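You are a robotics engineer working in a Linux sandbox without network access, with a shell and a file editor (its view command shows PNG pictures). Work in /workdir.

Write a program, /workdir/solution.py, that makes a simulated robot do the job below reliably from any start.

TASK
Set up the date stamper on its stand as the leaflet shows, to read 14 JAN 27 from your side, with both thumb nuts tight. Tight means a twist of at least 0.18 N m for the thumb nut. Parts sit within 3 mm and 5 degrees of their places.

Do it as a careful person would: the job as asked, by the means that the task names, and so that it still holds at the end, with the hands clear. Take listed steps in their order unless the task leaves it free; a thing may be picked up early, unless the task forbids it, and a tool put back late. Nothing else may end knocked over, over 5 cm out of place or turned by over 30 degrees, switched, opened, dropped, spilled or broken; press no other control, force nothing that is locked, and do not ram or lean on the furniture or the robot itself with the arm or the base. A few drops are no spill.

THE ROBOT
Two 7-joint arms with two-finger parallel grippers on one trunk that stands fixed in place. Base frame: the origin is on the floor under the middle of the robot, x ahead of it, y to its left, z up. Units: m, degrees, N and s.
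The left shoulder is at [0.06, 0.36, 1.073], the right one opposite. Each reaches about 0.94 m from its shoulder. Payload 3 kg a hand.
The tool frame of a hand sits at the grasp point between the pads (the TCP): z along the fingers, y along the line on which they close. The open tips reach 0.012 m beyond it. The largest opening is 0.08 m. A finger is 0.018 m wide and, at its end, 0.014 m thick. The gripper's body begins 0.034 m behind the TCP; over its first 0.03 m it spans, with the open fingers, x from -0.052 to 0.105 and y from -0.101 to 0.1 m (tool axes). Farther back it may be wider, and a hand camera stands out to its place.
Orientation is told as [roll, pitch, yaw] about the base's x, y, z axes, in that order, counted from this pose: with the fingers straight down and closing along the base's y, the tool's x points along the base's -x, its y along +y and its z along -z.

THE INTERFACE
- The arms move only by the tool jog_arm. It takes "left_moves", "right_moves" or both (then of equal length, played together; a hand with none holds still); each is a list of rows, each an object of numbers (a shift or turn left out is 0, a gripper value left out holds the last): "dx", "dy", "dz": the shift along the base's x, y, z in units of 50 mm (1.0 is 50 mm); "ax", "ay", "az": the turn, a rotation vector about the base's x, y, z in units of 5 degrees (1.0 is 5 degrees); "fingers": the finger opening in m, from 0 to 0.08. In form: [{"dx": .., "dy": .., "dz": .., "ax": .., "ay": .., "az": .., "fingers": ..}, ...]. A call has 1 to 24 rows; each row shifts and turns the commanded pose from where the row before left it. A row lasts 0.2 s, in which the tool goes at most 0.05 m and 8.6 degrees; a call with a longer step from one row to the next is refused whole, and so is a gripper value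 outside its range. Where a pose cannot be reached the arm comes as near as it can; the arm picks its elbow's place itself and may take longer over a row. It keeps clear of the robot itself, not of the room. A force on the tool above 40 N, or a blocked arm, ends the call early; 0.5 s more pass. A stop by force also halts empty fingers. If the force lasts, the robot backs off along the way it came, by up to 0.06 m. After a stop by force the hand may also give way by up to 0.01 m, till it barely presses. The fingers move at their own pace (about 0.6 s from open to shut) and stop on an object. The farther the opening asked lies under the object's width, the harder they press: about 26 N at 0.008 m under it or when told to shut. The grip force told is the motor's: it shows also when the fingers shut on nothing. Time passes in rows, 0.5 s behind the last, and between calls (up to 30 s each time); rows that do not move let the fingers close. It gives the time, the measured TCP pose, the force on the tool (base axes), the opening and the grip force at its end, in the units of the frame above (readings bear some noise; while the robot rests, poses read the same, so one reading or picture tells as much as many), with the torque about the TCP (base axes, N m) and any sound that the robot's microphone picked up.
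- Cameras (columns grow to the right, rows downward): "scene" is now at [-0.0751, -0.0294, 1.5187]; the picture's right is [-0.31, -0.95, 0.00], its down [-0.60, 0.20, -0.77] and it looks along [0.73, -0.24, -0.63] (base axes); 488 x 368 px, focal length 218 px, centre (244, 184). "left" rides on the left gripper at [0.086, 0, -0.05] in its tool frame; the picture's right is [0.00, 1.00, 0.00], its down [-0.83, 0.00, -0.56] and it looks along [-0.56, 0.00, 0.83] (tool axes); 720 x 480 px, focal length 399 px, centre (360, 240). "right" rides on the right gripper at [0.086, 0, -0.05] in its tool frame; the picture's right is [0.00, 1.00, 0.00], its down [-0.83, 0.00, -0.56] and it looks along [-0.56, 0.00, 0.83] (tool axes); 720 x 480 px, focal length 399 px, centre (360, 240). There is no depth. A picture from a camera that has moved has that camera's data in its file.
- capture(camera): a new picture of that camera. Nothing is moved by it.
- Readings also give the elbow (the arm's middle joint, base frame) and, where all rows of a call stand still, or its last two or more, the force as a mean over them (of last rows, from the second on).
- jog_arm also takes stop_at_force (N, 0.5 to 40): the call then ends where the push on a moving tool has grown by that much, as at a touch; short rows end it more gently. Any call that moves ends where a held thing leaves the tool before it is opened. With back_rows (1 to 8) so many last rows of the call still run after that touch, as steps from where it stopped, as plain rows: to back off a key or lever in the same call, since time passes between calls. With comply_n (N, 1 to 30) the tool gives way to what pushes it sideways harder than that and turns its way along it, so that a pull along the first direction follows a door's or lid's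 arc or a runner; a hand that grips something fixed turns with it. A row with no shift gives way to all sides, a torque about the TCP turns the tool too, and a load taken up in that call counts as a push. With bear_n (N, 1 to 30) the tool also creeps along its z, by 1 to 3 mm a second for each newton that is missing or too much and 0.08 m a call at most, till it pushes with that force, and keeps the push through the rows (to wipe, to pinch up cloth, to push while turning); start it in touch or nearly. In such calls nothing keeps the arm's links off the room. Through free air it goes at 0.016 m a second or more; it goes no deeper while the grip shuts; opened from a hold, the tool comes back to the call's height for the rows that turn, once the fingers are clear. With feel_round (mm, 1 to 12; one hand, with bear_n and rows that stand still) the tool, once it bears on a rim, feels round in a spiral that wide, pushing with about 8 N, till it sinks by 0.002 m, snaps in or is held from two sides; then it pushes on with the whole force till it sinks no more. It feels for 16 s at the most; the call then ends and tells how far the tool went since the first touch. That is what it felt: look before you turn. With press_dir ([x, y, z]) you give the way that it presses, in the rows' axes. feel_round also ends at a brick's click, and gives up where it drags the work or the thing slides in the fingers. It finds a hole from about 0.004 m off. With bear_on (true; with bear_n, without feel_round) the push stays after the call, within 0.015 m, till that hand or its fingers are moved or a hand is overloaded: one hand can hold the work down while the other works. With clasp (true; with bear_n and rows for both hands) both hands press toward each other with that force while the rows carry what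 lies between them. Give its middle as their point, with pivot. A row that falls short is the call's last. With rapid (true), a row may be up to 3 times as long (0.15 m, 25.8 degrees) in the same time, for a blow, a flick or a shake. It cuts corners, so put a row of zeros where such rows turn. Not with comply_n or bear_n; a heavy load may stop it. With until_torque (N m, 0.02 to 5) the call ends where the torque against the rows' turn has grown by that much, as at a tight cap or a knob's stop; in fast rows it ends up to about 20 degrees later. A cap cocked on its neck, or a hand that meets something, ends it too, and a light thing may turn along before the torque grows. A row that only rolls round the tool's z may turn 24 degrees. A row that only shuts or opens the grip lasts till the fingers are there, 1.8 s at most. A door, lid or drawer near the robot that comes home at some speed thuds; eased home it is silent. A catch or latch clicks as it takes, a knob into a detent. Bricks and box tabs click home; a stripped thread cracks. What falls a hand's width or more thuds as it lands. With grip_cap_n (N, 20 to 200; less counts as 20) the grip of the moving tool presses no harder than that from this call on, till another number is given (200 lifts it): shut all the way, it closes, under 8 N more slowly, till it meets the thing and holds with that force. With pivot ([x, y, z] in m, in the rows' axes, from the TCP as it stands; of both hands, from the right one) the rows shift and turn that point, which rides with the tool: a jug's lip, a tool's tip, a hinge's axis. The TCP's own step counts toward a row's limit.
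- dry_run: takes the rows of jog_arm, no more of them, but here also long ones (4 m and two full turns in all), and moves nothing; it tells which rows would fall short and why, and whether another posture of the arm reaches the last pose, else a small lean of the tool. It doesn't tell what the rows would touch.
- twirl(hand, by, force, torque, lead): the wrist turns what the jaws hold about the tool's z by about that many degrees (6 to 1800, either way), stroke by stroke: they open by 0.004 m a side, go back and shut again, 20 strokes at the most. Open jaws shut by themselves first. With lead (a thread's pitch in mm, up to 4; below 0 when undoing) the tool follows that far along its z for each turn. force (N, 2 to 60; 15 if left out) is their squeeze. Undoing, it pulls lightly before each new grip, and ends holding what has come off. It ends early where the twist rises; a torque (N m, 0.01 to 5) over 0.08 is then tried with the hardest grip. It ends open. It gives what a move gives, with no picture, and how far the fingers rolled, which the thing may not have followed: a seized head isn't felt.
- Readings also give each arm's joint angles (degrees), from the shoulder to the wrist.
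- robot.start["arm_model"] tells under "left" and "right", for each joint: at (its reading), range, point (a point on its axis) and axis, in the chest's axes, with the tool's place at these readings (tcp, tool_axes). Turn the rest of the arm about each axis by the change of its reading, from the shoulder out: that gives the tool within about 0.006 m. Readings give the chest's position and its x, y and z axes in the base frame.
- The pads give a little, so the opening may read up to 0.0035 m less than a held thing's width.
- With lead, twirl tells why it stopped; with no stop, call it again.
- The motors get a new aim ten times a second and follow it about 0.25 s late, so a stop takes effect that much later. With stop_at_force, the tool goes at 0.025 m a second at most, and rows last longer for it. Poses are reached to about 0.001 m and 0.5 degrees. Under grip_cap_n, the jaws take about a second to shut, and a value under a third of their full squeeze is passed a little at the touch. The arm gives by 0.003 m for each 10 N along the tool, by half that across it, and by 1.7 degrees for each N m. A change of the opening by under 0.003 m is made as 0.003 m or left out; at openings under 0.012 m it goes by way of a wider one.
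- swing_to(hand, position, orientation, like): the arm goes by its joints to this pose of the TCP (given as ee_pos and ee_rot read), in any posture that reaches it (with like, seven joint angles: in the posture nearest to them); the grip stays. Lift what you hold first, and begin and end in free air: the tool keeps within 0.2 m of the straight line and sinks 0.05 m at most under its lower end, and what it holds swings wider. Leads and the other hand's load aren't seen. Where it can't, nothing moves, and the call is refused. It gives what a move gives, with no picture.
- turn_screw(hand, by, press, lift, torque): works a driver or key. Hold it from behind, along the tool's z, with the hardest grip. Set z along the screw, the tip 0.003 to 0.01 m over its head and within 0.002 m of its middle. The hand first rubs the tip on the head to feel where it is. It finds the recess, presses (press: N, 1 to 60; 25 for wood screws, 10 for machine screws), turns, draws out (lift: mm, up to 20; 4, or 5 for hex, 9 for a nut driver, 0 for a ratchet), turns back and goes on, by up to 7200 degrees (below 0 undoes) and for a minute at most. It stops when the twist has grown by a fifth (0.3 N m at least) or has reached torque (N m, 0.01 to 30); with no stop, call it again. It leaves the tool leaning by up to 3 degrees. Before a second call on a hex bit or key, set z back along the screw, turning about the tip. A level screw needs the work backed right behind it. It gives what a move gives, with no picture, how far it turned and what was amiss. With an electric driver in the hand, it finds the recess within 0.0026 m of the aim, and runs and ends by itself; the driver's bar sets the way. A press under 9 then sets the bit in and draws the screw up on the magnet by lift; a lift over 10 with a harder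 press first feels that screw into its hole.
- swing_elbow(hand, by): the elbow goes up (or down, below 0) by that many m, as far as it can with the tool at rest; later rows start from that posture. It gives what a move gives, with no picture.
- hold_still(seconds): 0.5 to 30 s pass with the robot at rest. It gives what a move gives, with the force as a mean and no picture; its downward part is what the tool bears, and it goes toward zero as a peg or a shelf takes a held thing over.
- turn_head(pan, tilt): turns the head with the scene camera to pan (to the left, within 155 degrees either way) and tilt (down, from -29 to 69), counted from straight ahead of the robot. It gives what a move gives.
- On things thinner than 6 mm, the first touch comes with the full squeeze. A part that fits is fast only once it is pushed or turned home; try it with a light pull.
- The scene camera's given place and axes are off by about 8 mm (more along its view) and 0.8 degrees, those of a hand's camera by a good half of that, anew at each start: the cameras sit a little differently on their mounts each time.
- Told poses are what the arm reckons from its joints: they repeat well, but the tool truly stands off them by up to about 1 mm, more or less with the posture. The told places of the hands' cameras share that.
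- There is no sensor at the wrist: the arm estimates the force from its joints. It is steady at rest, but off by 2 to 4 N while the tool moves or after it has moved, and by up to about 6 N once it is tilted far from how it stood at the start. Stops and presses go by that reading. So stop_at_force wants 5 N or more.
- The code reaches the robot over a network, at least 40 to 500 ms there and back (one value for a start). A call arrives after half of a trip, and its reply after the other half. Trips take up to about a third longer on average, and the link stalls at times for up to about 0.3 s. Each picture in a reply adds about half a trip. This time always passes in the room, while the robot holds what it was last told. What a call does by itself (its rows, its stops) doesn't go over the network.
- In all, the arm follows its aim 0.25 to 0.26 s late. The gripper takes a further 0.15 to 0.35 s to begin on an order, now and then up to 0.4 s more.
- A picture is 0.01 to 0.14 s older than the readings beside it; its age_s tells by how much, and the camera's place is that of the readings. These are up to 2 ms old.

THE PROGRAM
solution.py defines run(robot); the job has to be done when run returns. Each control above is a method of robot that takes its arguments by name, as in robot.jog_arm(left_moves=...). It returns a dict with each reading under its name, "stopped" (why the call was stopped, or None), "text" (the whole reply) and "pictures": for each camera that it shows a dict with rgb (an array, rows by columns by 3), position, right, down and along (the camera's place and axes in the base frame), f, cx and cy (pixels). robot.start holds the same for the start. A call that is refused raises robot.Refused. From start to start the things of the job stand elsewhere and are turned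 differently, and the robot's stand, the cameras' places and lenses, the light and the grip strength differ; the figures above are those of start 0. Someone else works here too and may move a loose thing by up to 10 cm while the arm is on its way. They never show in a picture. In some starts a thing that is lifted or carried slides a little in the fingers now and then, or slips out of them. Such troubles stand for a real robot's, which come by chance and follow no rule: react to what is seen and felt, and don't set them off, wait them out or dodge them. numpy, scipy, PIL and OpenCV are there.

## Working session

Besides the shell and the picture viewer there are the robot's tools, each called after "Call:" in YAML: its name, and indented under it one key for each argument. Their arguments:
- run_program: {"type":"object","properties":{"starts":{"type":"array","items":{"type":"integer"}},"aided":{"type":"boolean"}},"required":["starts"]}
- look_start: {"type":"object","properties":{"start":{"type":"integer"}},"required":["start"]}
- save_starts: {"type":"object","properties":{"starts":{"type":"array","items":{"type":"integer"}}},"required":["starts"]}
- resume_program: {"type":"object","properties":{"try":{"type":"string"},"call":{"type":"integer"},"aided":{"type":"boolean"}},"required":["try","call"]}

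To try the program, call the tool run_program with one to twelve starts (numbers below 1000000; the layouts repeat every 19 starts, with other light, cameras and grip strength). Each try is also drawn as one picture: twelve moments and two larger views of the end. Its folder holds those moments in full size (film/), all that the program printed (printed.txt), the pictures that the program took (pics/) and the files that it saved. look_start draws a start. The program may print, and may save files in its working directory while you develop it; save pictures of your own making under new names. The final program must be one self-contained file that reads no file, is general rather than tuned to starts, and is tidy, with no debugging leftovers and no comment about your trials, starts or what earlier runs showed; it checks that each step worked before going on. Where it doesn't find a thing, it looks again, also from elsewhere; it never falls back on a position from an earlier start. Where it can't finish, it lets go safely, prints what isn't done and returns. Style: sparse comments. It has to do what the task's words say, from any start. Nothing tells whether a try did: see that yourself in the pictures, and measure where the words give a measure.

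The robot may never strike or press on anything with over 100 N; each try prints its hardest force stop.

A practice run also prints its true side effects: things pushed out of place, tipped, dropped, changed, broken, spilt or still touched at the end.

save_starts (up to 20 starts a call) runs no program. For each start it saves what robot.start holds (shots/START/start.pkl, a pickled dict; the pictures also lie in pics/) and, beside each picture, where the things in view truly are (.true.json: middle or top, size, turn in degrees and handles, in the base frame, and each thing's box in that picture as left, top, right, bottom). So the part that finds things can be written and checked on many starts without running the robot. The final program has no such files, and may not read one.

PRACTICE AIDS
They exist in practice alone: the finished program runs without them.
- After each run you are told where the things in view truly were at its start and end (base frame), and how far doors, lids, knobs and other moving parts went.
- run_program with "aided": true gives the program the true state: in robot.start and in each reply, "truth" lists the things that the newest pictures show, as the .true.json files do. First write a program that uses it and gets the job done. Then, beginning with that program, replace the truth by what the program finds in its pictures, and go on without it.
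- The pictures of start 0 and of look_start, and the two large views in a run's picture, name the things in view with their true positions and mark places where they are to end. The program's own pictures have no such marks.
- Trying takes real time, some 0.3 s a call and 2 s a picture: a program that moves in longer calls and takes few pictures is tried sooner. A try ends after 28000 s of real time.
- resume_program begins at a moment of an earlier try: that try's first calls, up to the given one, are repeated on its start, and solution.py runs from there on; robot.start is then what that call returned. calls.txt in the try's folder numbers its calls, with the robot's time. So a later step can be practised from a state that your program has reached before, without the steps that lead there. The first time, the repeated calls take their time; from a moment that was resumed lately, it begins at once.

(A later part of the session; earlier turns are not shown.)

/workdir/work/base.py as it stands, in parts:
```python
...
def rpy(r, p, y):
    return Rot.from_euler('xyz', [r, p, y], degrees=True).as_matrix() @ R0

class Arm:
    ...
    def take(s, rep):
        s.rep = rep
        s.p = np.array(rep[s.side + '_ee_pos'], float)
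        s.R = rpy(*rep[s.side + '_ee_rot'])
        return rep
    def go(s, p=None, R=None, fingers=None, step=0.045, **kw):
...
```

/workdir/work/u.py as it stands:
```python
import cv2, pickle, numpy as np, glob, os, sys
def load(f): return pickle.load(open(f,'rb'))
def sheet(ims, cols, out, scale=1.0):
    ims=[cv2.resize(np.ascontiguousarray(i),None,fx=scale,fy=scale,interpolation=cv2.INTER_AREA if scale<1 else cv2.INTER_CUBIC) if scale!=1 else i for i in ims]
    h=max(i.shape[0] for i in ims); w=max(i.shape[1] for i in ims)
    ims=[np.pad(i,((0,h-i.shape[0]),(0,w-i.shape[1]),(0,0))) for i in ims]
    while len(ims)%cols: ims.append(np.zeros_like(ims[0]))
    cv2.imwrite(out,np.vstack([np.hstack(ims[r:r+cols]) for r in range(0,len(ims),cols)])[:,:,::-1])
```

View /workdir/work/v0.png

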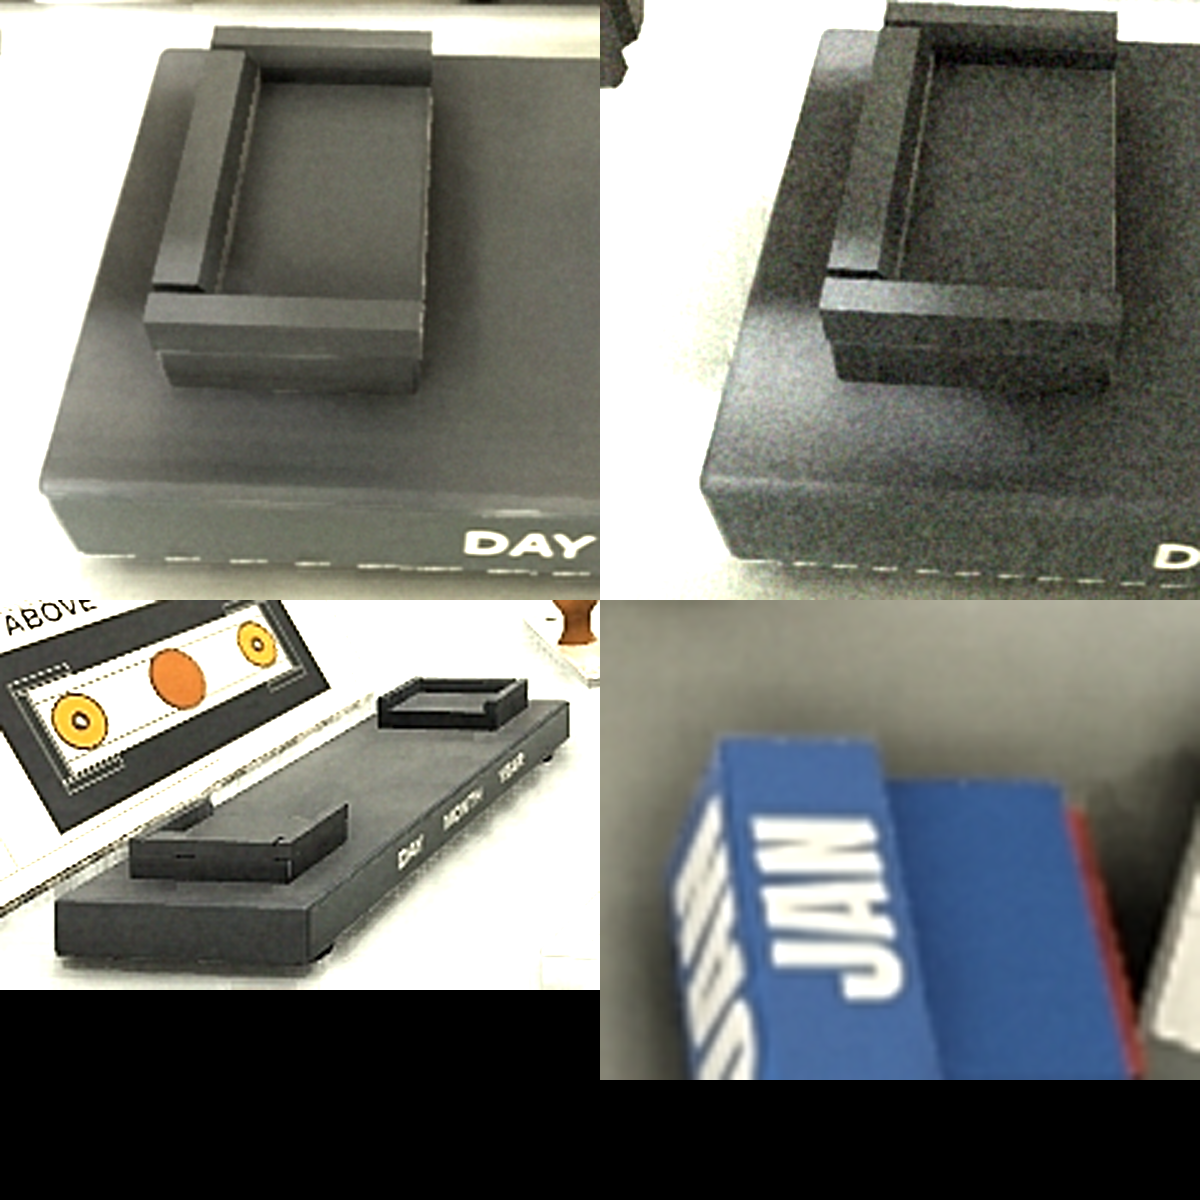

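```bash
mkdir -p /workdir/work/src && cd /workdir/work && cat > src/a_geom.py <<'EOF'
"""Assembles the date stamper on its stand so that it reads 14 JAN 27 from the robot's side."""
import itertools

import cv2
import numpy as np
from scipy import ndimage
from scipy.spatial.transform import Rotation

MM = 0.001
UP = np.array([0.0, 0.0, 1.0])


# ---------------------------------------------------------------- poses

def turn(roll=0.0, pitch=0.0, yaw=0.0):
    a, b, c = np.radians([roll, pitch, yaw])
    ca, sa, cb, sb, cc, sc = np.cos(a), np.sin(a), np.cos(b), np.sin(b), np.cos(c), np.sin(c)
    return np.array([[cc * cb, cc * sb * sa - sc * ca, cc * sb * ca + sc * sa],
                     [sc * cb, sc * sb * sa + cc * ca, sc * sb * ca - cc * sa],
                     [-sb, cb * sa, cb * ca]])


def pose(p=(0, 0, 0), roll=0.0, pitch=0.0, yaw=0.0):
    T = np.eye(4)
    T[:3, :3], T[:3, 3] = turn(roll, pitch, yaw), p
    return T


def inverse(T):
    out = np.eye(4)
    out[:3, :3], out[:3, 3] = T[:3, :3].T, -T[:3, :3].T @ T[:3, 3]
    return out


def apply(T, points):
    return np.asarray(points) @ T[:3, :3].T + T[:3, 3]


def shifted(T, by):
    out = T.copy()
    out[:3, 3] += by
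    return out


def nudged(T, x, about=(0, 0, 0)):
    """T shifted by x[:3] mm and turned by x[3:] degrees about its own point `about`."""
    out = np.eye(4)
    out[:3, :3] = turn(*x[3:6]) @ T[:3, :3]
    out[:3, 3] = apply(T, about) + np.asarray(x[:3]) * MM - out[:3, :3] @ about
    return out


def wrap(angle, period=360.0):
    return (angle + period / 2) % period - period / 2


def heading(v):
    return np.degrees(np.arctan2(v[1], v[0]))


def tilt_of(T):
    return np.degrees(np.arccos(np.clip(T[2, 2], -1, 1)))


def angle_between(A, B):
    return np.degrees(np.arccos(np.clip((np.trace(A[:3, :3].T @ B[:3, :3]) - 1) / 2, -1, 1)))


def unit(v):
    return v / np.maximum(np.linalg.norm(v, axis=-1, keepdims=True), 1e-12)


# ---------------------------------------------------------------- shapes

def spread(a, b, step, ends=False):
    n = max(2, int(round(np.linalg.norm(np.subtract(b, a)) / step + 0.123)))
    s = np.linspace(0, 1, n + 1) if ends else (np.arange(n) + 0.5) / n
    return np.asarray(a) + np.multiply.outer(s, np.subtract(b, a))


class Shape:
    """Boxes (x0, x1, y0, y1, z0, z1), turned solids (x, y, [(r, z), ...]) and marks on them, given in mm."""

    def __init__(self, boxes=(), lathes=(), rings=(), lines=(), step=2.0, plain=()):
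        self.boxes = np.array([*boxes, *plain], float).reshape(-1, 3, 2) * MM
        self.cones = np.array([(x, y, *a, *b) for x, y, outline in lathes
                               for a, b in zip(outline, outline[1:])], float).reshape(-1, 6) * MM
        step *= MM
        edges = [self._box_edges(box, step) for box in self.boxes[:len(boxes)]]
        for a, b in np.array(lines, float).reshape(-1, 2, 3) * MM:
            points = spread(a, b, step)
            edges.append(np.c_[points, np.tile(unit(b - a), (len(points), 1))])
        for x, y, z, r in np.array(rings, float).reshape(-1, 4) * MM:
            a = spread(0, 2 * np.pi, min(0.35, step / r))
            c, s = np.cos(a), np.sin(a)
            edges.append(np.c_[x + r * c, y + r * s, z + 0 * a, -s, c, 0 * a])
        self.edges = np.vstack(edges + [np.zeros((0, 6))])
        self.flanks = np.array([(x, y, *rz, (r0 - r1) / (z1 - z0)) for x, y, r0, z0, r1, z1 in self.cones
                                for rz in spread((r0, z0), (r1, z1), step)]).reshape(-1, 5)
        self.planes = np.array([self._box_planes(b) for b in self.boxes] + [self._cone_planes(c) for c in self.cones])
        self.skin = self._skin(0.004)
        self.middle = (self.skin.min(0) + self.skin.max(0)) / 2
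        self.radius = np.linalg.norm(self.skin - self.middle, axis=1).max()

    def _box_edges(self, box, step):
        found = []
        for axis, i, j in itertools.product(range(3), (0, 1), (0, 1)):
            u, v = (axis + 1) % 3, (axis + 2) % 3
            ends = np.zeros((2, 3))
            ends[:, axis], ends[:, u], ends[:, v] = box[axis], box[u, i], box[v, j]
            points = spread(*ends, step)
            filled = 0
            for du, dv in itertools.product((-0.2 * MM, 0.2 * MM), repeat=2):
                q = (points + du * np.eye(3)[u] + dv * np.eye(3)[v])[:, None]
                filled = filled + ((q > self.boxes[..., 0]) & (q < self.boxes[..., 1])).all(2).any(1)
            points = points[filled % 2 == 1]
            found.append(np.c_[points, np.tile(np.eye(3)[axis], (len(points), 1))])
        return np.vstack(found)

    @staticmethod
    def _box_planes(box):
        planes = np.r_[np.c_[-np.eye(3), box[:, 0]], np.c_[np.eye(3), -box[:, 1]]]
        return np.r_[planes, planes]

    @staticmethod
    def _cone_planes(cone):
        x, y, r0, z0, r1, z1 = cone
        a = np.arange(10) * np.pi / 5
        slope = 0.94 * (r0 - r1) / (z1 - z0)
        sides = np.c_[np.cos(a), np.sin(a), slope + 0 * a, -np.cos(a) * x - np.sin(a) * y - 0.94 * r0 - slope * z0]
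        return np.r_[sides, [[0, 0, -1, z0], [0, 0, 1, -z1]]]

    def _skin(self, step):
        points = []
        for box in self.boxes:
            grid = np.stack(np.meshgrid(*[spread(a, b, step, ends=True) for a, b in box]), -1).reshape(-1, 3)
            points.append(grid[np.isclose(grid[..., None], box).any((1, 2))])
        for x, y, r0, z0, r1, z1 in self.cones:
            for r, z in spread((r0, z0), (r1, z1), step, ends=True):
                a = np.arange(16) * np.pi / 8
                points.append(np.c_[x + r * np.cos(a), y + r * np.sin(a), z + 0 * a])
                points.append([[x, y, z]])
        return np.vstack(points)

    def outline(self, eye):
        """Points and directions of all edges, with the turned solids' contours as seen from eye."""
        x, y, r, z, slope = self.flanks.T
        cosine = (r + slope * (z - eye[2])) / np.maximum(np.hypot(eye[0] - x, eye[1] - y), 1e-6)
        parts = [self.edges]
        for side in (-1, 1):
            a = np.arctan2(eye[1] - y, eye[0] - x) + side * np.arccos(np.clip(cosine, -1, 1))
            points = np.c_[x + r * np.cos(a), y + r * np.sin(a), z]
            along = unit(np.cross(np.c_[np.cos(a), np.sin(a), slope], points - eye))
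            parts.append(np.c_[points, along][abs(cosine) < 1])
        return np.vstack(parts)

    def hides(self, points, eye):
        """Which of the points this shape hides from eye, both in its own frame."""
        at_point = np.einsum('spk,nk->nsp', self.planes[..., :3], points, optimize=True) + self.planes[..., 3] + 0.06 * MM
        at_eye = self.planes[..., :3] @ eye + self.planes[..., 3] + 0.06 * MM
        cross = at_point / (at_point - at_eye + 1e-15)
        enter = np.where(at_point > 0, np.where(at_eye > 0, 2.0, cross), 0.0).max(2)
        leave = np.where(at_eye > 0, cross, 1.0).min(2)
        return (enter < leave).any(1)

    def distance(self, points):
        """Rough distance of points, given in the shape's frame, from it."""
        return (np.einsum('spk,nk->nsp', self.planes[..., :3], points, optimize=True) + self.planes[..., 3]).max(2).min(1)

EOF
cat > src/c_fit.py <<'EOF'

# ---------------------------------------------------------------- pictures and edge fitting

TOOL_DOWN = pose(pitch=180)
CAMERA_MOUNT = pose((0.086, 0, -0.05), roll=-34.29, yaw=90)


class View:
    """A hand camera's picture. `mount` is shared with the hand, so that calibrating it corrects all views."""

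    def __init__(self, picture, tool, mount, opening):
        self.rgb = np.asarray(picture['rgb'])
        self.image = cv2.GaussianBlur(self.rgb.astype(np.float32), (0, 0), 0.6)
        self.f = picture['f']
        self.centre = np.array([picture['cx'], picture['cy']]) - 0.5
        self.size = np.array(self.rgb.shape[1::-1])
        self.tool, self.mount, self.opening = tool, mount, opening
        self.held = []
        grey = self.rgb.mean(2).astype(np.float32)
        self.grain = max(0.5, 1.5 * float(np.median(abs(grey - cv2.blur(grey, (5, 5))))))

    @property
    def camera(self):
        return self.tool @ self.mount

    @property
    def eye(self):
        return self.camera[:3, 3]

    def pixels(self, seen):
        return self.centre + self.f * seen[..., :2] / np.maximum(seen[..., 2:], 1e-3)

    def project(self, points):
        return self.pixels(apply(inverse(self.camera), points))

    def inside(self, uv, margin=2):
        return ((uv >= margin) & (uv <= self.size - 1 - margin)).all(-1)

    def sample(self, uv, image=None):
        flat = uv.reshape(-1, *uv.shape[-2:]) if uv.ndim > 2 else uv[None]
        out = cv2.remap(self.image if image is None else image, flat.astype(np.float32), None, cv2.INTER_LINEAR,
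                        borderMode=cv2.BORDER_REPLICATE)
        return out.reshape(uv.shape[:-1] + out.shape[2:])

    def own_bodies(self):
        return [(shape, self.tool @ T) for shape, T in finger_bodies(self.opening) + self.held]

    def visible(self, points, bodies):
        eye = self.eye
        keep = self.inside(self.project(points))
        for shape, T in bodies:
            back = inverse(T)
            local, local_eye = apply(back, points), apply(back, eye)
            ray = unit(local - local_eye)
            near = keep & (np.linalg.norm(np.cross(ray, shape.middle - local_eye), axis=1) < shape.radius + MM)
            if near.any():
                keep[near] = ~shape.hides(local[near], local_eye)
        return keep


class Edges:
    """The visible edges of a body in a view, and the picture's edges that lie near them."""

    def __init__(self, view, shape, T, others=()):
        self.view = view
        edges = shape.outline(apply(inverse(T), view.eye))
        edges = edges[view.visible(apply(T, edges[:, :3]), [(shape, T), *others])]
        self.points, self.along = edges[:, :3], edges[:, 3:]

    def search(self, to_camera, reach):
        view = self.view
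        self.uv = view.pixels(apply(to_camera, self.points))
        along = unit(view.pixels(apply(to_camera, self.points + 0.1 * MM * self.along)) - self.uv)
        self.normal = along[:, ::-1] * (-1, 1)
        self.offsets = np.zeros((len(self.uv), 1))
        self.weights = np.zeros((len(self.uv), 1))
        if not len(self.uv):
            return self
        across = np.arange(-int(reach) - 2, int(reach) + 3.0)
        uv = (self.uv[:, None, None] + np.arange(-3, 4.0, 1.5)[:, None, None] * along[:, None, None]
              + across[:, None] * self.normal[:, None, None])
        profile = view.sample(uv).mean(1)
        slope = np.linalg.norm(profile[:, 2:] - profile[:, :-2], axis=2) / (2 * np.sqrt(3))
        a, b, c = slope[:, :-2], slope[:, 1:-1], slope[:, 2:]
        self.offsets = across[2:-2] + np.clip(0.5 * (a - c) / np.minimum(a - 2 * b + c, -1e-6), -0.5, 0.5)
        strength = np.maximum(b - 0.3 * view.grain - 0.3, 0)
        self.weights = np.where((b >= a) & (b > c), strength / (strength + 1.5 + 0.02 * profile.mean(2)[:, 2:-2]), 0)
        return self

    def match(self, to_camera, width):
        """Per edge point: the distance in pixels from its likeliest picture edge, and that edge's weight."""
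        moved = ((self.view.pixels(apply(to_camera, self.points)) - self.uv) * self.normal).sum(1)
        errors = moved[:, None] - self.offsets
        weights = self.weights * np.exp(-0.5 * (errors / width) ** 2)
        rows, best = np.arange(len(moved)), weights.argmax(1)
        return errors[rows, best], weights[rows, best]

    def jacobian(self, to_camera):
        """How the errors change with the twelve entries of to_camera."""
        seen = apply(to_camera, self.points)
        g = np.c_[self.normal, -(self.normal * seen[:, :2]).sum(1) / seen[:, 2]] * self.view.f / seen[:, 2:]
        return (g[:, :, None] * np.c_[self.points, np.ones(len(seen))][:, None]).reshape(-1, 12)


def align(edge_sets, transforms, x, spreads, widths):
    """Moves x until the edges, placed in their cameras by transforms(x), lie on the pictures' edges.

    spreads tell how far each unknown is expected to lie from zero."""
    x = np.array(x, float)
    stiffness = 1 / np.square(spreads)
    for width in widths:
        for edges, T in zip(edge_sets, transforms(x)):
            edges.search(T, 2.5 * width + 1)
        for _ in range(3):
            now = np.array(transforms(x))
            change = np.array([np.array(transforms(x + 0.01 * e)) - now for e in np.eye(len(x))]) / 0.01
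            H, g = np.diag(stiffness), stiffness * x
            for k, edges in enumerate(edge_sets):
                errors, weights = edges.match(now[k], width)
                J = edges.jacobian(now[k]) @ change[:, k, :3].reshape(-1, 12).T
                weights = weights / max(width, 1.0) ** 2
                H, g = H + (J.T * weights) @ J, g + J.T @ (weights * errors)
            x -= np.linalg.solve(H, g)
    return x

EOF
cat > measure.py <<'EOF'
from u import *
exec(open('src/a_geom.py').read()); exec(open('src/c_fit.py').read())
np.set_printoptions(precision=2,suppress=True,linewidth=170)
FING=Shape([(-9,9,0,14,-8,12),(-12,12,8,30,-36,-8)])
def finger_bodies(w): return [(FING,pose((0,w/2-0.001,0))),(FING,pose((0,-w/2+0.001,0),yaw=180))]
def mkview(d,mount,w=0.08):
    T=np.eye(4); T[:3,:3]=d['R']; T[:3,3]=d['p']
    return View(d['pic'],T,mount,w)
def draw(view,sets,crop=None,s=3,gain=1,flip=True):
    uv=np.vstack([e.uv for e in sets])
    lo=np.maximum(uv.min(0)-10,0).astype(int); hi=np.minimum(uv.max(0)+10,view.size).astype(int)
    s=min(s,700/(hi-lo).max())
    im=np.clip(cv2.resize(view.rgb[lo[1]:hi[1],lo[0]:hi[0]],None,fx=s,fy=s,interpolation=cv2.INTER_CUBIC)*float(gain),0,255).astype(np.uint8)
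    for e in sets:
        w=(e.weights*np.exp(-0.5*e.offsets**2)).max(1)
        for p,wi in zip(e.uv,w):
            q=((p-lo+0.5)*s-0.5)*16
            cv2.circle(im,(int(q[0]),int(q[1])),14,(0,255,0) if wi>0.25 else (255,0,255),-1,cv2.LINE_AA,4)
    return im[::-1,::-1] if flip else im
def mirror(bs): return list(bs)+[(-b[1],-b[0],*b[2:]) for b in bs]
def frame(L=75,W=20,H=14,py=8,pm=13,p0=19.5,p1=36.5,sx=60,sr=3,sh=44):
    return Shape([(-L,L,py,W,0,H),(-L,L,-W,-py,0,H)]+mirror([(pm,p0,-py,py,0,H),(p1,L,-py,py,0,H)]),[(s*sx,0,[(sr,H),(sr,sh)]) for s in (-1,1)],[(s*sx,0,sh,sr-0.5) for s in (-1,1)])
def block(hx=15.5,hy=10.5,sx=12.5,sy=7.5,zh=18,H=31,z0=1.5):
    return Shape([(-hx,hx,-hy,hy,zh,H),(-sx,sx,-sy,sy,z0,zh)],step=1.5)
def stand(L=95,W=40,z0=2,z1=20,x0=53,x1=76.5,x2=81,y0=21.5,y1=26,zf=27,H=35):
    return Shape([(-L,L,-W,W,z0,z1)]+mirror([(x0,x2,-y1,y1,z1,zf),(x0,x2,y0,y1,zf,H),(x0,x2,-y1,-y0,zf,H),(x1,x2,-y0,y0,zf,H)]))
def handle(L=75,W=13,H=5,hx=60,hr=3.6,r0=9.5,r1=7,z1=12,z2=20,r3=14,z3=31,r4=16,z4=45,r5=14.5,z5=50,r6=8,z6=53.3):
    return Shape([(-L,L,-W,W,0,H)],[(0,0,[(r0,H),(r1,z1),(r1,z2),(r3,z3),(r4,z4),(r5,z5),(r6,z6)])],[(s*hx,0,H,hr) for s in (-1,1)]+[(0,0,H,r0)])
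def nut(r=12.8,z0=4,H=13,hr=3.2,br=6):
    return Shape([],[(0,0,[(r,z0),(r,H)]),(0,0,[(br,0),(br,z0)])],[(0,0,H,r),(0,0,z0,r),(0,0,H,hr)],step=1.5)
import inspect
def defaults(fn): return {k:v.default for k,v in inspect.signature(fn).parameters.items()}
def joint(views,mount,objs,iters=(4,3,2,1.5,1,1,0.8,0.8),fixed=()):
    # objs: [fn, dims, T]; unknown: mount 6, table z, per view 6, per object 3 + dims
    m0=CAMERA_MOUNT; tools=[v.tool.copy() for v in views]
    names=[[k for k in o[1] if (o[0].__name__,k) not in fixed] for o in objs]
    x=np.zeros(7+6*len(views)+sum(3+len(n) for n in names)); x[:3]=(mount[:3,3]-m0[:3,3])/MM
    sp=np.r_[[8]*3,[.5]*3,0.5,np.tile([.35]*3+[.1]*3,len(views)),np.concatenate([np.r_[[5,5,3],[2]*len(n)] for n in names])]
    offs=7+6*len(views)+np.cumsum([0]+[3+len(n) for n in names])
    def cam(x,i): return nudged(tools[i],x[7+6*i:13+6*i])@nudged(m0,x[:6])
    def body(x,j): o=offs[j]; return nudged(objs[j][2],[x[o],x[o+1],x[6],0,0,x[o+2]])
    def dims(x,j): d=dict(objs[j][1]); d.update({k:d[k]+x[offs[j]+3+a] for a,k in enumerate(names[j])}); return d
    for width in iters:
        mount[:]=nudged(m0,x[:6]); H=np.diag(1/sp**2); g=x/sp**2; out={}
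        shapes=[o[0](**dims(x,j)) for j,o in enumerate(objs)]
        pert=[[o[0](**dims(x+0.003*np.eye(len(x))[offs[j]+3+a],j)) for a in range(len(names[j]))] for j,o in enumerate(objs)]
        for i,v in enumerate(views):
            v.tool=nudged(tools[i],x[7+6*i:13+6*i])
            for j in range(len(objs)):
                T=body(x,j); eye=apply(inverse(T),v.eye)
                if np.linalg.norm(eye)>0.36: continue
                full=shapes[j].outline(eye)
                keep=v.visible(apply(T,full[:,:3]),[(shapes[k],body(x,k)) for k in range(len(objs))]+v.own_bodies())
                if keep.sum()<20: continue
                e=Edges.__new__(Edges); e.view=v; e.points=full[keep,:3]; e.along=full[keep,3:]
                TC=inverse(v.camera)@T; e.search(TC,2.5*width+1); err,w=e.match(TC,width); out[i,j]=e
                J12=e.jacobian(TC); J=np.zeros((len(err),len(x)))
                for a in [*range(7),*range(7+6*i,13+6*i),*range(offs[j],offs[j]+3)]:
                    y=x.copy(); y[a]+=0.01
                    J[:,a]=J12@((inverse(cam(y,i))@body(y,j)-TC)[:3].ravel())/0.01
                for a,s in enumerate(pert[j]):
                    f2=s.outline(eye)
                    if len(f2)!=len(full): continue
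                    J[:,offs[j]+3+a]=((v.pixels(apply(TC,f2[keep,:3]))-e.uv)*e.normal).sum(1)/0.003
                w=w/max(1,width)**2
                H+=(J.T*w)@J; g+=J.T@(w*err)
        x-=np.linalg.solve(H,g)*1.2
    sd=np.sqrt(np.diag(np.linalg.inv(H)))
    print('mount',x[:6],'table',x[6].round(2),'nuis',x[7:offs[0]].reshape(-1,6).std(0))
    for j,o in enumerate(objs):
        T=body(x,j); print(o[0].__name__,T[:3,3]*1000,round(heading(T[:,0]),2),{k:round(float(v),2) for k,v in dims(x,j).items()})
    return out
if __name__=='__main__':
    s=sys.argv[1]
    mount=nudged(CAMERA_MOUNT,eval(sys.argv[2])+[0,0,0])
    views=[mkview(load(f'../runs/004_start{s}/v{k:02d}.pkl'),mount,{26:0.04,27:0}.get(k,0.08)) for k in range(28)]
    P=lambda x,y,a:pose((x,y,0.73),yaw=a)
    small=dict(defaults(block),hx=11,sx=8)
    objs=[[frame,defaults(frame),P(.605,-.297,-98)],[block,defaults(block),P(.589,-.167,14)],[stand,defaults(stand),P(.744,-.331,-93)],[handle,defaults(handle),P(.751,-.576,-56)],[nut,defaults(nut),P(.619,-.559,0)],[block,small,P(.79,-.163,52)],[block,dict(small),pose((.672,-.15,.738),yaw=-90)]]
    out=joint(views,mount,objs,iters=(5,4,3,3,2,2,1.5,1.5,1,1,1,0.8,0.8,0.8))
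    sheet([draw(views[i],[out[i,j]],gain=g) for i,j,g in [(6,0,1),(5,0,1),(20,3,1),(18,2,2.5),(15,2,2.5),(12,1,1.5),(23,4,1.5),(12,6,1)]],2,'v0.png')
    pickle.dump([(v.tool,mount) for v in views],open(f'cal{s}.pkl','wb'))
EOF
time python3 measure.py 19 "[3.8,-4.3,-8]"
```

```text
mount [ 4.41 -4.51 -8.45  0.06 -0.16  0.14] table 0.42 nuis [0.26 0.37 0.25 0.06 0.06 0.09]
frame [ 604.68 -296.6   730.42] -98.12 {'L': 74.87, 'W': 19.95, 'H': 13.43, 'py': 8.34, 'pm': 13.89, 'p0': 20.14, 'p1': 38.88, 'sx': 59.66, 'sr': 2.78, 'sh': 43.57}
block [ 588.7  -166.76  730.42] 14.65 {'hx': 15.32, 'hy': 10.3, 'sx': 13.37, 'sy': 7.82, 'zh': 17.85, 'H': 30.57, 'z0': 1.85}
stand [ 743.19 -330.1   730.42] -92.77 {'L': 94.38, 'W': 39.65, 'z0': 4.16, 'z1': 20.7, 'x0': 52.48, 'x1': 76.66, 'x2': 81.84, 'y0': 21.84, 'y1': 25.93, 'zf': 28.55, 'H': 34.65}
handle [ 751.17 -574.75  730.42] -55.58 {'L': 74.91, 'W': 13.99, 'H': 5.21, 'hx': 60.05, 'hr': 3.34, 'r0': 10.72, 'r1': 7.86, 'z1': 12.0, 'z2': 21.41, 'r3': 15.22, 'z3': 32.38, 'r4': 15.9, 'z4': 45.67, 'r5': 14.48, 'z5': 49.99, 'r6': 8.0, 'z6': 53.3}
nut [ 618.64 -557.44  730.42] -0.0 {'r': 12.97, 'z0': 3.95, 'H': 11.78, 'hr': 3.2, 'br': 6.0}
block [ 789.29 -161.73  730.42] 52.07 {'hx': 10.79, 'hy': 10.35, 'sx': 8.62, 'sy': 7.84, 'zh': 17.94, 'H': 30.38, 'z0': 0.8}
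block [ 671.81 -149.18  738.42] -89.75 {'hx': 10.83, 'hy': 10.4, 'sx': 8.84, 'sy': 7.89, 'zh': 17.97, 'H': 30.54, 'z0': 1.99}
real	0m13.147s
user	0m21.497s
sys	0m0.310s
```

View /workdir/work/v0.png

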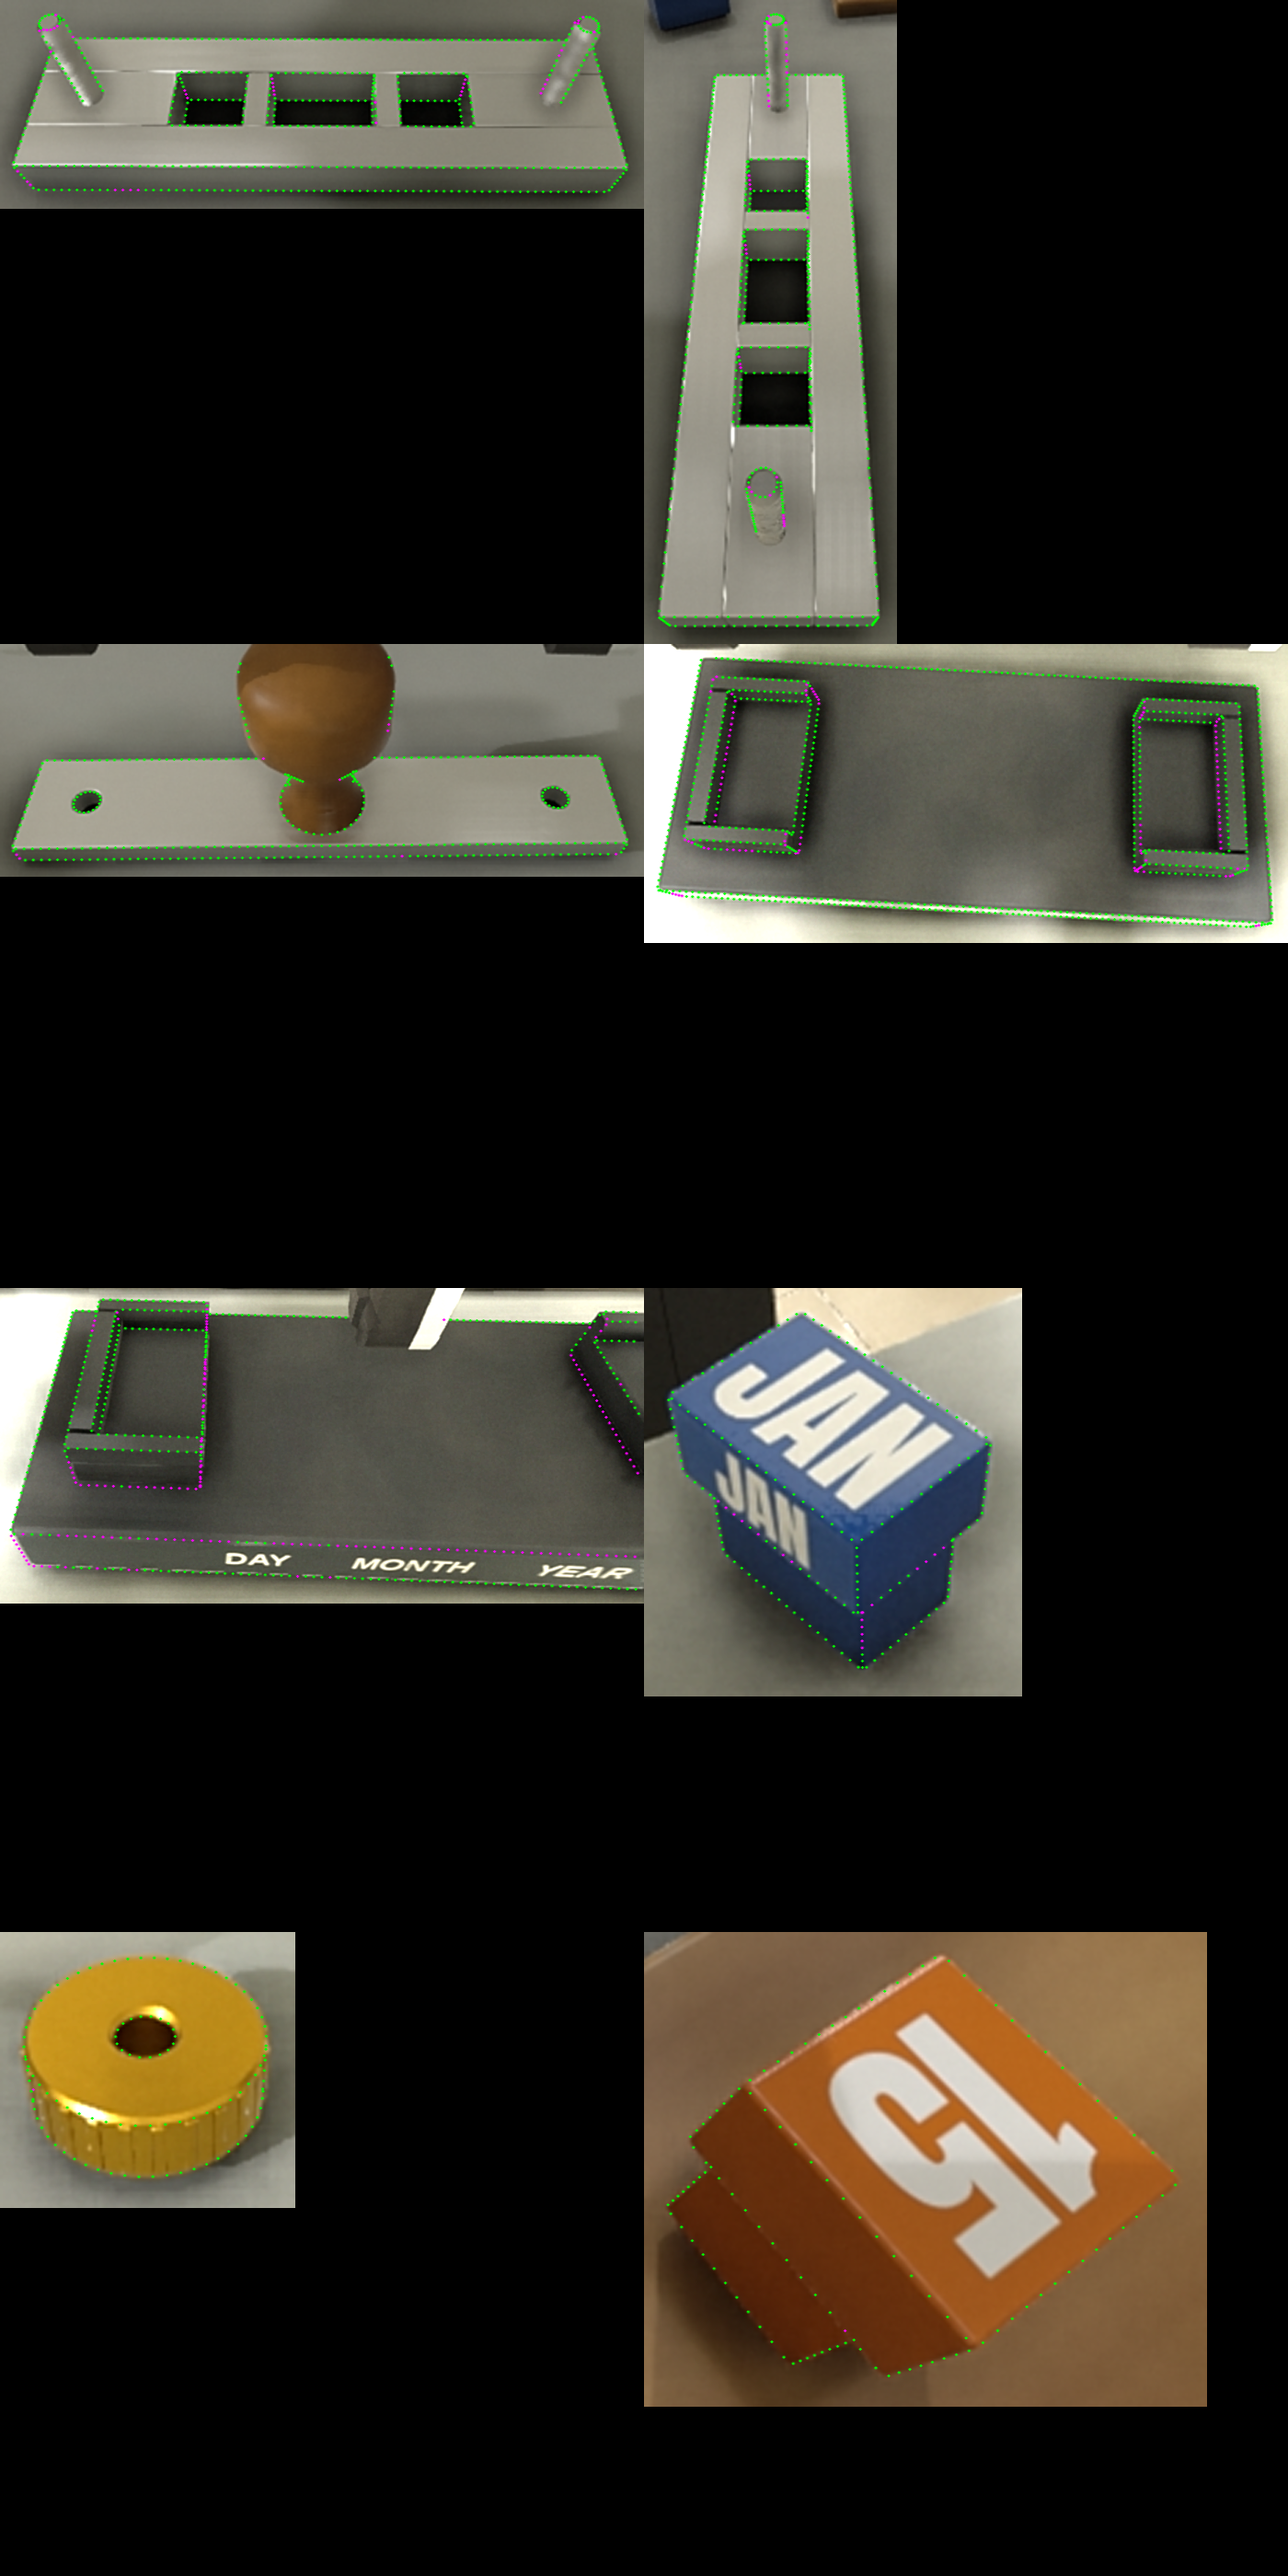

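```bash
cd /workdir/work; python3 -c "
from u import *
def g(f,x0,y0,w,h,s,gain=1):
    im=load(f'../runs/{f}.pkl')['pic']['rgb'][y0:y0+h,x0:x0+w].astype(np.float32)
    im=np.clip(255*(cv2.resize(im,None,fx=s,fy=s,interpolation=cv2.INTER_CUBIC).clip(0)/255)**0.6,0,255).astype(np.uint8)
    for x in range((x0//20+1)*20,x0+w,20): cv2.putText(im,str(x),(int((x-x0+.5)*s)-12,12),0,0.4,(255,0,0)); cv2.line(im,(int((x-x0+.5)*s),14),(int((x-x0+.5)*s),24),(255,0,0))
    for y in range((y0//20+1)*20,y0+h,20): cv2.putText(im,str(y),(0,int((y-y0+.5)*s)+4),0,0.4,(255,0,0)); cv2.line(im,(26,int((y-y0+.5)*s)),(36,int((y-y0+.5)*s)),(255,0,0))
    return im
sheet([g('004_start19/v22',500,335,150,145,4),g('004_start19/v27',305,335,150,145,4)],2,'v0.png')
"
```

```text
(no output)
```

View /workdir/work/v0.png

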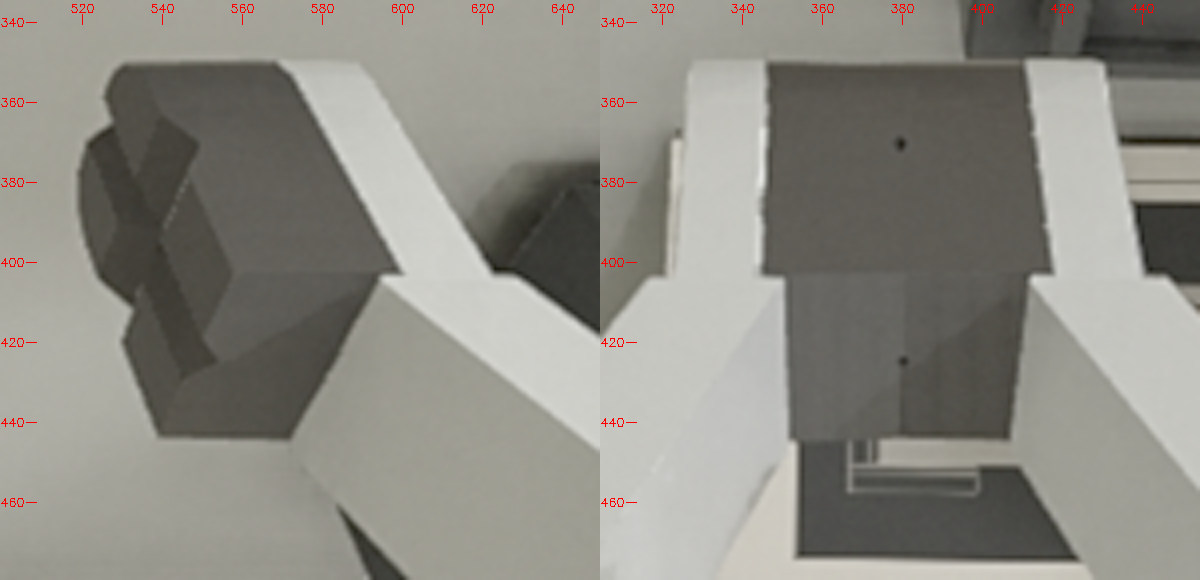

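```bash
cd /workdir/work; cat > fing.py <<'EOF'
from measure import *
from scipy.optimize import least_squares
def fshape(xf=9,xb=-9,zt=-7.6,ya=8.8,yb=8,zd=11,y0=0,xd=8):
    return [((xf,ya,zt+1),(xf,ya,8)),((xf-1,yb,zt),(xb+1,yb,zt)),((xb,y0+1,zt),(xb,yb-1,zt)),((xd,y0+2,zd),(xd,ya-1,zd)),((xf,y0+1,zt),(xf,yb-1,zt))]
def sets_for(view,d):
    out=[]
    for s in (1,-1):
        L=np.array(fshape(**d),float)*MM; L[...,1]=(L[...,1]+view.opening/2)*s
        e=Edges.__new__(Edges); e.view=view
        e.points=np.vstack([a+np.outer(np.linspace(0,1,12),b-a) for a,b in L]); e.along=np.vstack([np.tile(unit(b-a),(12,1)) for a,b in L])
        out.append(e)
    return out
def views_of(s,mount): return [mkview(load(f'../runs/004_start{s}/v{k:02d}.pkl'),mount,{26:0.04,27:0}.get(k,0.0799)) for k in (19,22,25,26,27)]
def fitdims(views,d):
    names=[k for k in d if k not in('y0','xd')]
    for width in (3,2,1,0.7,0.7):
        S=[e for v in views for e in sets_for(v,d)]
        for e in S: e.search(inverse(e.view.mount),2.5*width+1)
        def res(x):
            dd=dict(d,**{k:d[k]+a for k,a in zip(names,x)}); r=[]
            for e,e2 in zip(S,[e for v in views for e in sets_for(v,dd)]):
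                err,w=e.match(inverse(e.view.mount),width)
                r.append(np.sqrt(w)*(err+((e.view.pixels(apply(inverse(e.view.mount),e2.points))-e.uv)*e.normal).sum(1)))
            return np.r_[np.concatenate(r),x*0.3]
        o=least_squares(res,np.zeros(len(names)),diff_step=None); d=dict(d,**{k:round(float(d[k]+a),3) for k,a in zip(names,o.x)})
    print(d,np.sqrt(np.mean(o.fun**2)))
    return d,S
def fitmount(views,d,x=np.zeros(6)):
    S=[e for v in views for e in sets_for(v,d)]
    return align(S,lambda x:[inverse(nudged(CAMERA_MOUNT,x))]*len(S),x,[8,8,8,.4,.4,.4],(12,8,5,3,2,1,0.7))
if __name__=='__main__':
    V=views_of(19,load('cal19.pkl')[0][1]); d,S=fitdims(V,defaults(fshape))
    print(fitmount(V,d))
    V0=views_of(0,CAMERA_MOUNT); print(fitmount(V0,d))
    if os.path.exists('cal0.pkl'): fitdims(views_of(0,load('cal0.pkl')[0][1]),d)
EOF
python3 fing.py
```

```text
{'xf': 11.14, 'xb': -5.236, 'zt': -9.06, 'ya': 8.063, 'yb': 6.24, 'zd': 10.7, 'y0': 0, 'xd': 8} 0.2259626007402473
[ 0.35 -2.65 -5.69 -0.04  0.08 -0.14]
[-1.93  2.45 -3.59  0.33  0.31 -0.58]
```

```bash
cd /workdir/work; cat > t1.py <<'EOF'
from fing import *
m=load('cal19.pkl')[0][1]
V=views_of(19,m)[:4]+[mkview(load(f'../runs/006_start19/{n}_pre.pkl'),m,w) for n,w in (('nut',0.038),('frame',0.052),('handle',0.044))]
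d,S=fitdims(V,defaults(fshape))
print(fitmount(V,d)); print(fitmount(V[:4],d)); print(fitmount(V[:4],d,np.array([4,-4,-8,0,0,0.])))
V0=views_of(0,CAMERA_MOUNT)[:4]; print(fitmount(V0,d))
for v in V[2:]+views_of(19,m)[4:]:
    S=sets_for(v,d); 
    print(v.opening,[ (e.search(inverse(m),5).match(inverse(m),2)[0].reshape(5,12)).mean(1) for e in S])
EOF
python3 t1.py
```

```text
{'xf': 9.692, 'xb': -7.076, 'zt': -8.173, 'ya': 8.981, 'yb': 6.434, 'zd': 10.686, 'y0': 0, 'xd': 8} 0.2830402584178823
[-0.35 -2.99 -4.4  -0.22 -0.22 -0.52]
[ 0.09 -3.12 -5.97 -0.15  0.3  -0.3 ]
[  3.81  -5.11 -11.15   0.69   0.42  -0.48]
[-1.04  2.85 -4.61  0.42  0.58 -0.44]
0.0799 [array([-0.15, -0.97, -0.24,  0.06, -1.64]), array([-0.55,  2.79,  3.22, -0.21,  4.41])]
0.04 [array([-0.66, -0.17,  0.19, -0.97,  1.13]), array([-0.12, -0.43, -1.96, -0.17,  4.58])]
0.038 [array([-0.73,  0.27,  0.87, -0.82, -0.07]), array([-0.01, -0.64,  4.32,  0.3 ,  5.1 ])]
0.052 [array([-0.22, -1.07, -1.05, -0.96,  2.66]), array([-0.54,  0.57, -2.61, -0.56,  2.71])]
0.044 [array([-0.23, -0.56,  0.42,  0.22,  3.37]), array([-0.73, -0.54,  2.39, -0.12,  5.04])]
0 [array([ 3.03, -0.45,  0.47, -0.17,  0.76]), array([-2.42, -0.44,  1.44, -0.32,  4.75])]
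```

```bash
cd /workdir/work; cat > t1.py <<'EOF'
from fing import *
m=load('cal19.pkl')[0][1]
V=views_of(19,m)[:4]+[mkview(load(f'../runs/006_start19/{n}_pre.pkl'),m,w) for n,w in (('nut',0.038),('frame',0.052),('handle',0.044))]
d,S=fitdims(V,defaults(fshape))
ims=[]
for v in (V[1],V[3]):
    for e in sets_for(v,d)[::-1]:
        e.search(inverse(m),4); ims.append(draw(v,[e],s=3,gain=1.5,flip=False))
sheet(ims,4,'v0.png')
EOF
python3 t1.py
```

```text
{'xf': 9.692, 'xb': -7.076, 'zt': -8.173, 'ya': 8.981, 'yb': 6.434, 'zd': 10.686, 'y0': 0, 'xd': 8} 0.2830402584178823
```

View /workdir/work/v0.png

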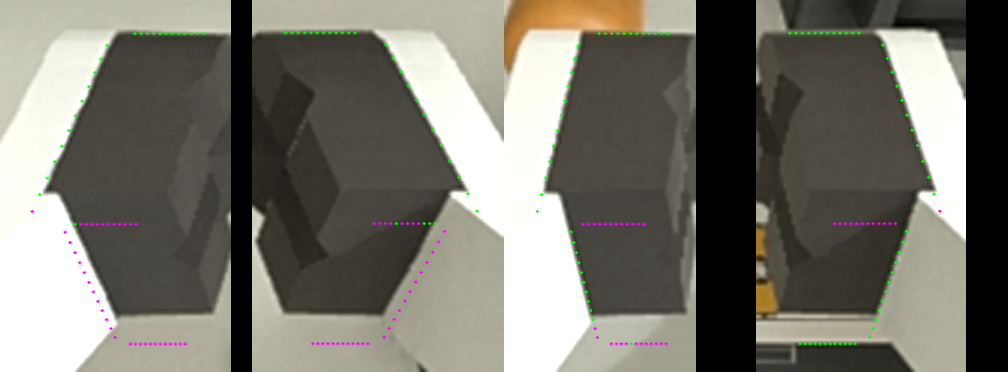

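```bash
cd /workdir/work; sed -i 's/zt=-7.6,ya=8.8,yb=8/zt=-5.7,ya=9,yb=8/' fing.py; cat > t1.py <<'EOF'
from fing import *
m=load('cal19.pkl')[0][1]
V=views_of(19,m)[:4]+[mkview(load(f'../runs/006_start19/{n}_pre.pkl'),m,w) for n,w in (('nut',0.038),('frame',0.052),('handle',0.044))]
d,S=fitdims(V,defaults(fshape))
print(fitmount(V,d)); print(fitmount(V[:4],d)); print(fitmount(V[:4],d,np.array([4,-4,-8,0,0,0.])))
V0=views_of(0,CAMERA_MOUNT)[:4]; print(fitmount(V0,d))
for v in V[2:]+views_of(19,m)[4:]:
    S=sets_for(v,d); 
    print(v.opening,[ (e.search(inverse(m),5).match(inverse(m),2)[0].reshape(5,12)).mean(1) for e in S])
EOF
python3 t1.py
```

```text
{'xf': 10.011, 'xb': -7.285, 'zt': -5.68, 'ya': 8.834, 'yb': 7.765, 'zd': 10.688, 'y0': 0, 'xd': 8} 0.2823257355653641
[-0.68 -5.47 -4.75 -2.02  0.36 -0.89]
[ 0.63 -2.64 -5.38 -0.71 -0.13  0.24]
[ 4.4  -4.85 -8.51 -0.   -0.13  0.05]
[-0.37  2.8  -0.98  0.39 -0.19 -0.46]
0.0799 [array([-0.03,  0.25,  0.04,  0.05,  0.07]), array([-0.56,  0.36, -0.02, -0.19,  0.14])]
0.04 [array([-0.89,  0.64,  0.38, -0.98,  0.05]), array([ 0.12,  0.13, -0.  , -0.15, -0.04])]
0.038 [array([-0.95,  0.53,  0.04, -0.84,  0.04]), array([ 0.2 ,  0.08,  0.14,  0.32, -0.02])]
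0.052 [array([-0.28,  0.16,  0.  , -0.97,  0.05]), array([-0.33,  0.41,  0.09, -0.54, -0.04])]
0.044 [array([-0.41,  0.21,  0.  ,  0.21,  3.62]), array([-0.38,  0.51, -0.04, -0.1 ,  0.02])]
0 [array([ 2.36, -2.64,  0.  , -0.39,  0.29]), array([-3.05,  2.9 ,  0.67, -0.31,  0.06])]
```

```bash
cd /workdir && cat work/base.py > solution.py; cat >> solution.py <<'EOF'

def run(robot):
    a = Arm(robot, 'right'); l = Arm(robot, 'left')
    l.go([0.40, 0.40, 1.10]); a.take(l.rep)
    k = 0
    for x, y, z, pitch, yaw, w in [(0.60, -0.58, 0.96, 12, 0, 0.08), (0.60, -0.33, 0.96, 12, 0, 0.08), (0.60, -0.08, 0.96, 12, 0, 0.08), (0.70, -0.20, 0.96, 0, 80, 0.08),
                                (0.74, -0.08, 0.98, 0, 0, 0.08), (0.74, -0.33, 0.98, 0, 0, 0.08), (0.74, -0.58, 0.98, 0, 0, 0.08), (0.70, -0.38, 0.96, 0, -80, 0.08),
                                (0.68, -0.36, 0.86, 0, -30, 0.04), (0.68, -0.30, 0.86, 0, 70, 0.03), (0.65, -0.30, 0.86, 0, 150, 0.05)]:
        a.go([x, y, z], rpy(0, pitch, yaw), fingers=w); a.take(robot.hold_still(seconds=0.5))
        rep = robot.capture(camera='right')
        pickle.dump(dict(pic=rep['pictures']['right'], p=a.p, R=a.R, w=a.rep['right_grip_width'], truth=rep.get('truth')), open('v%02d.pkl' % k, 'wb')); k += 1
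EOF
```

```text
(no output)
```

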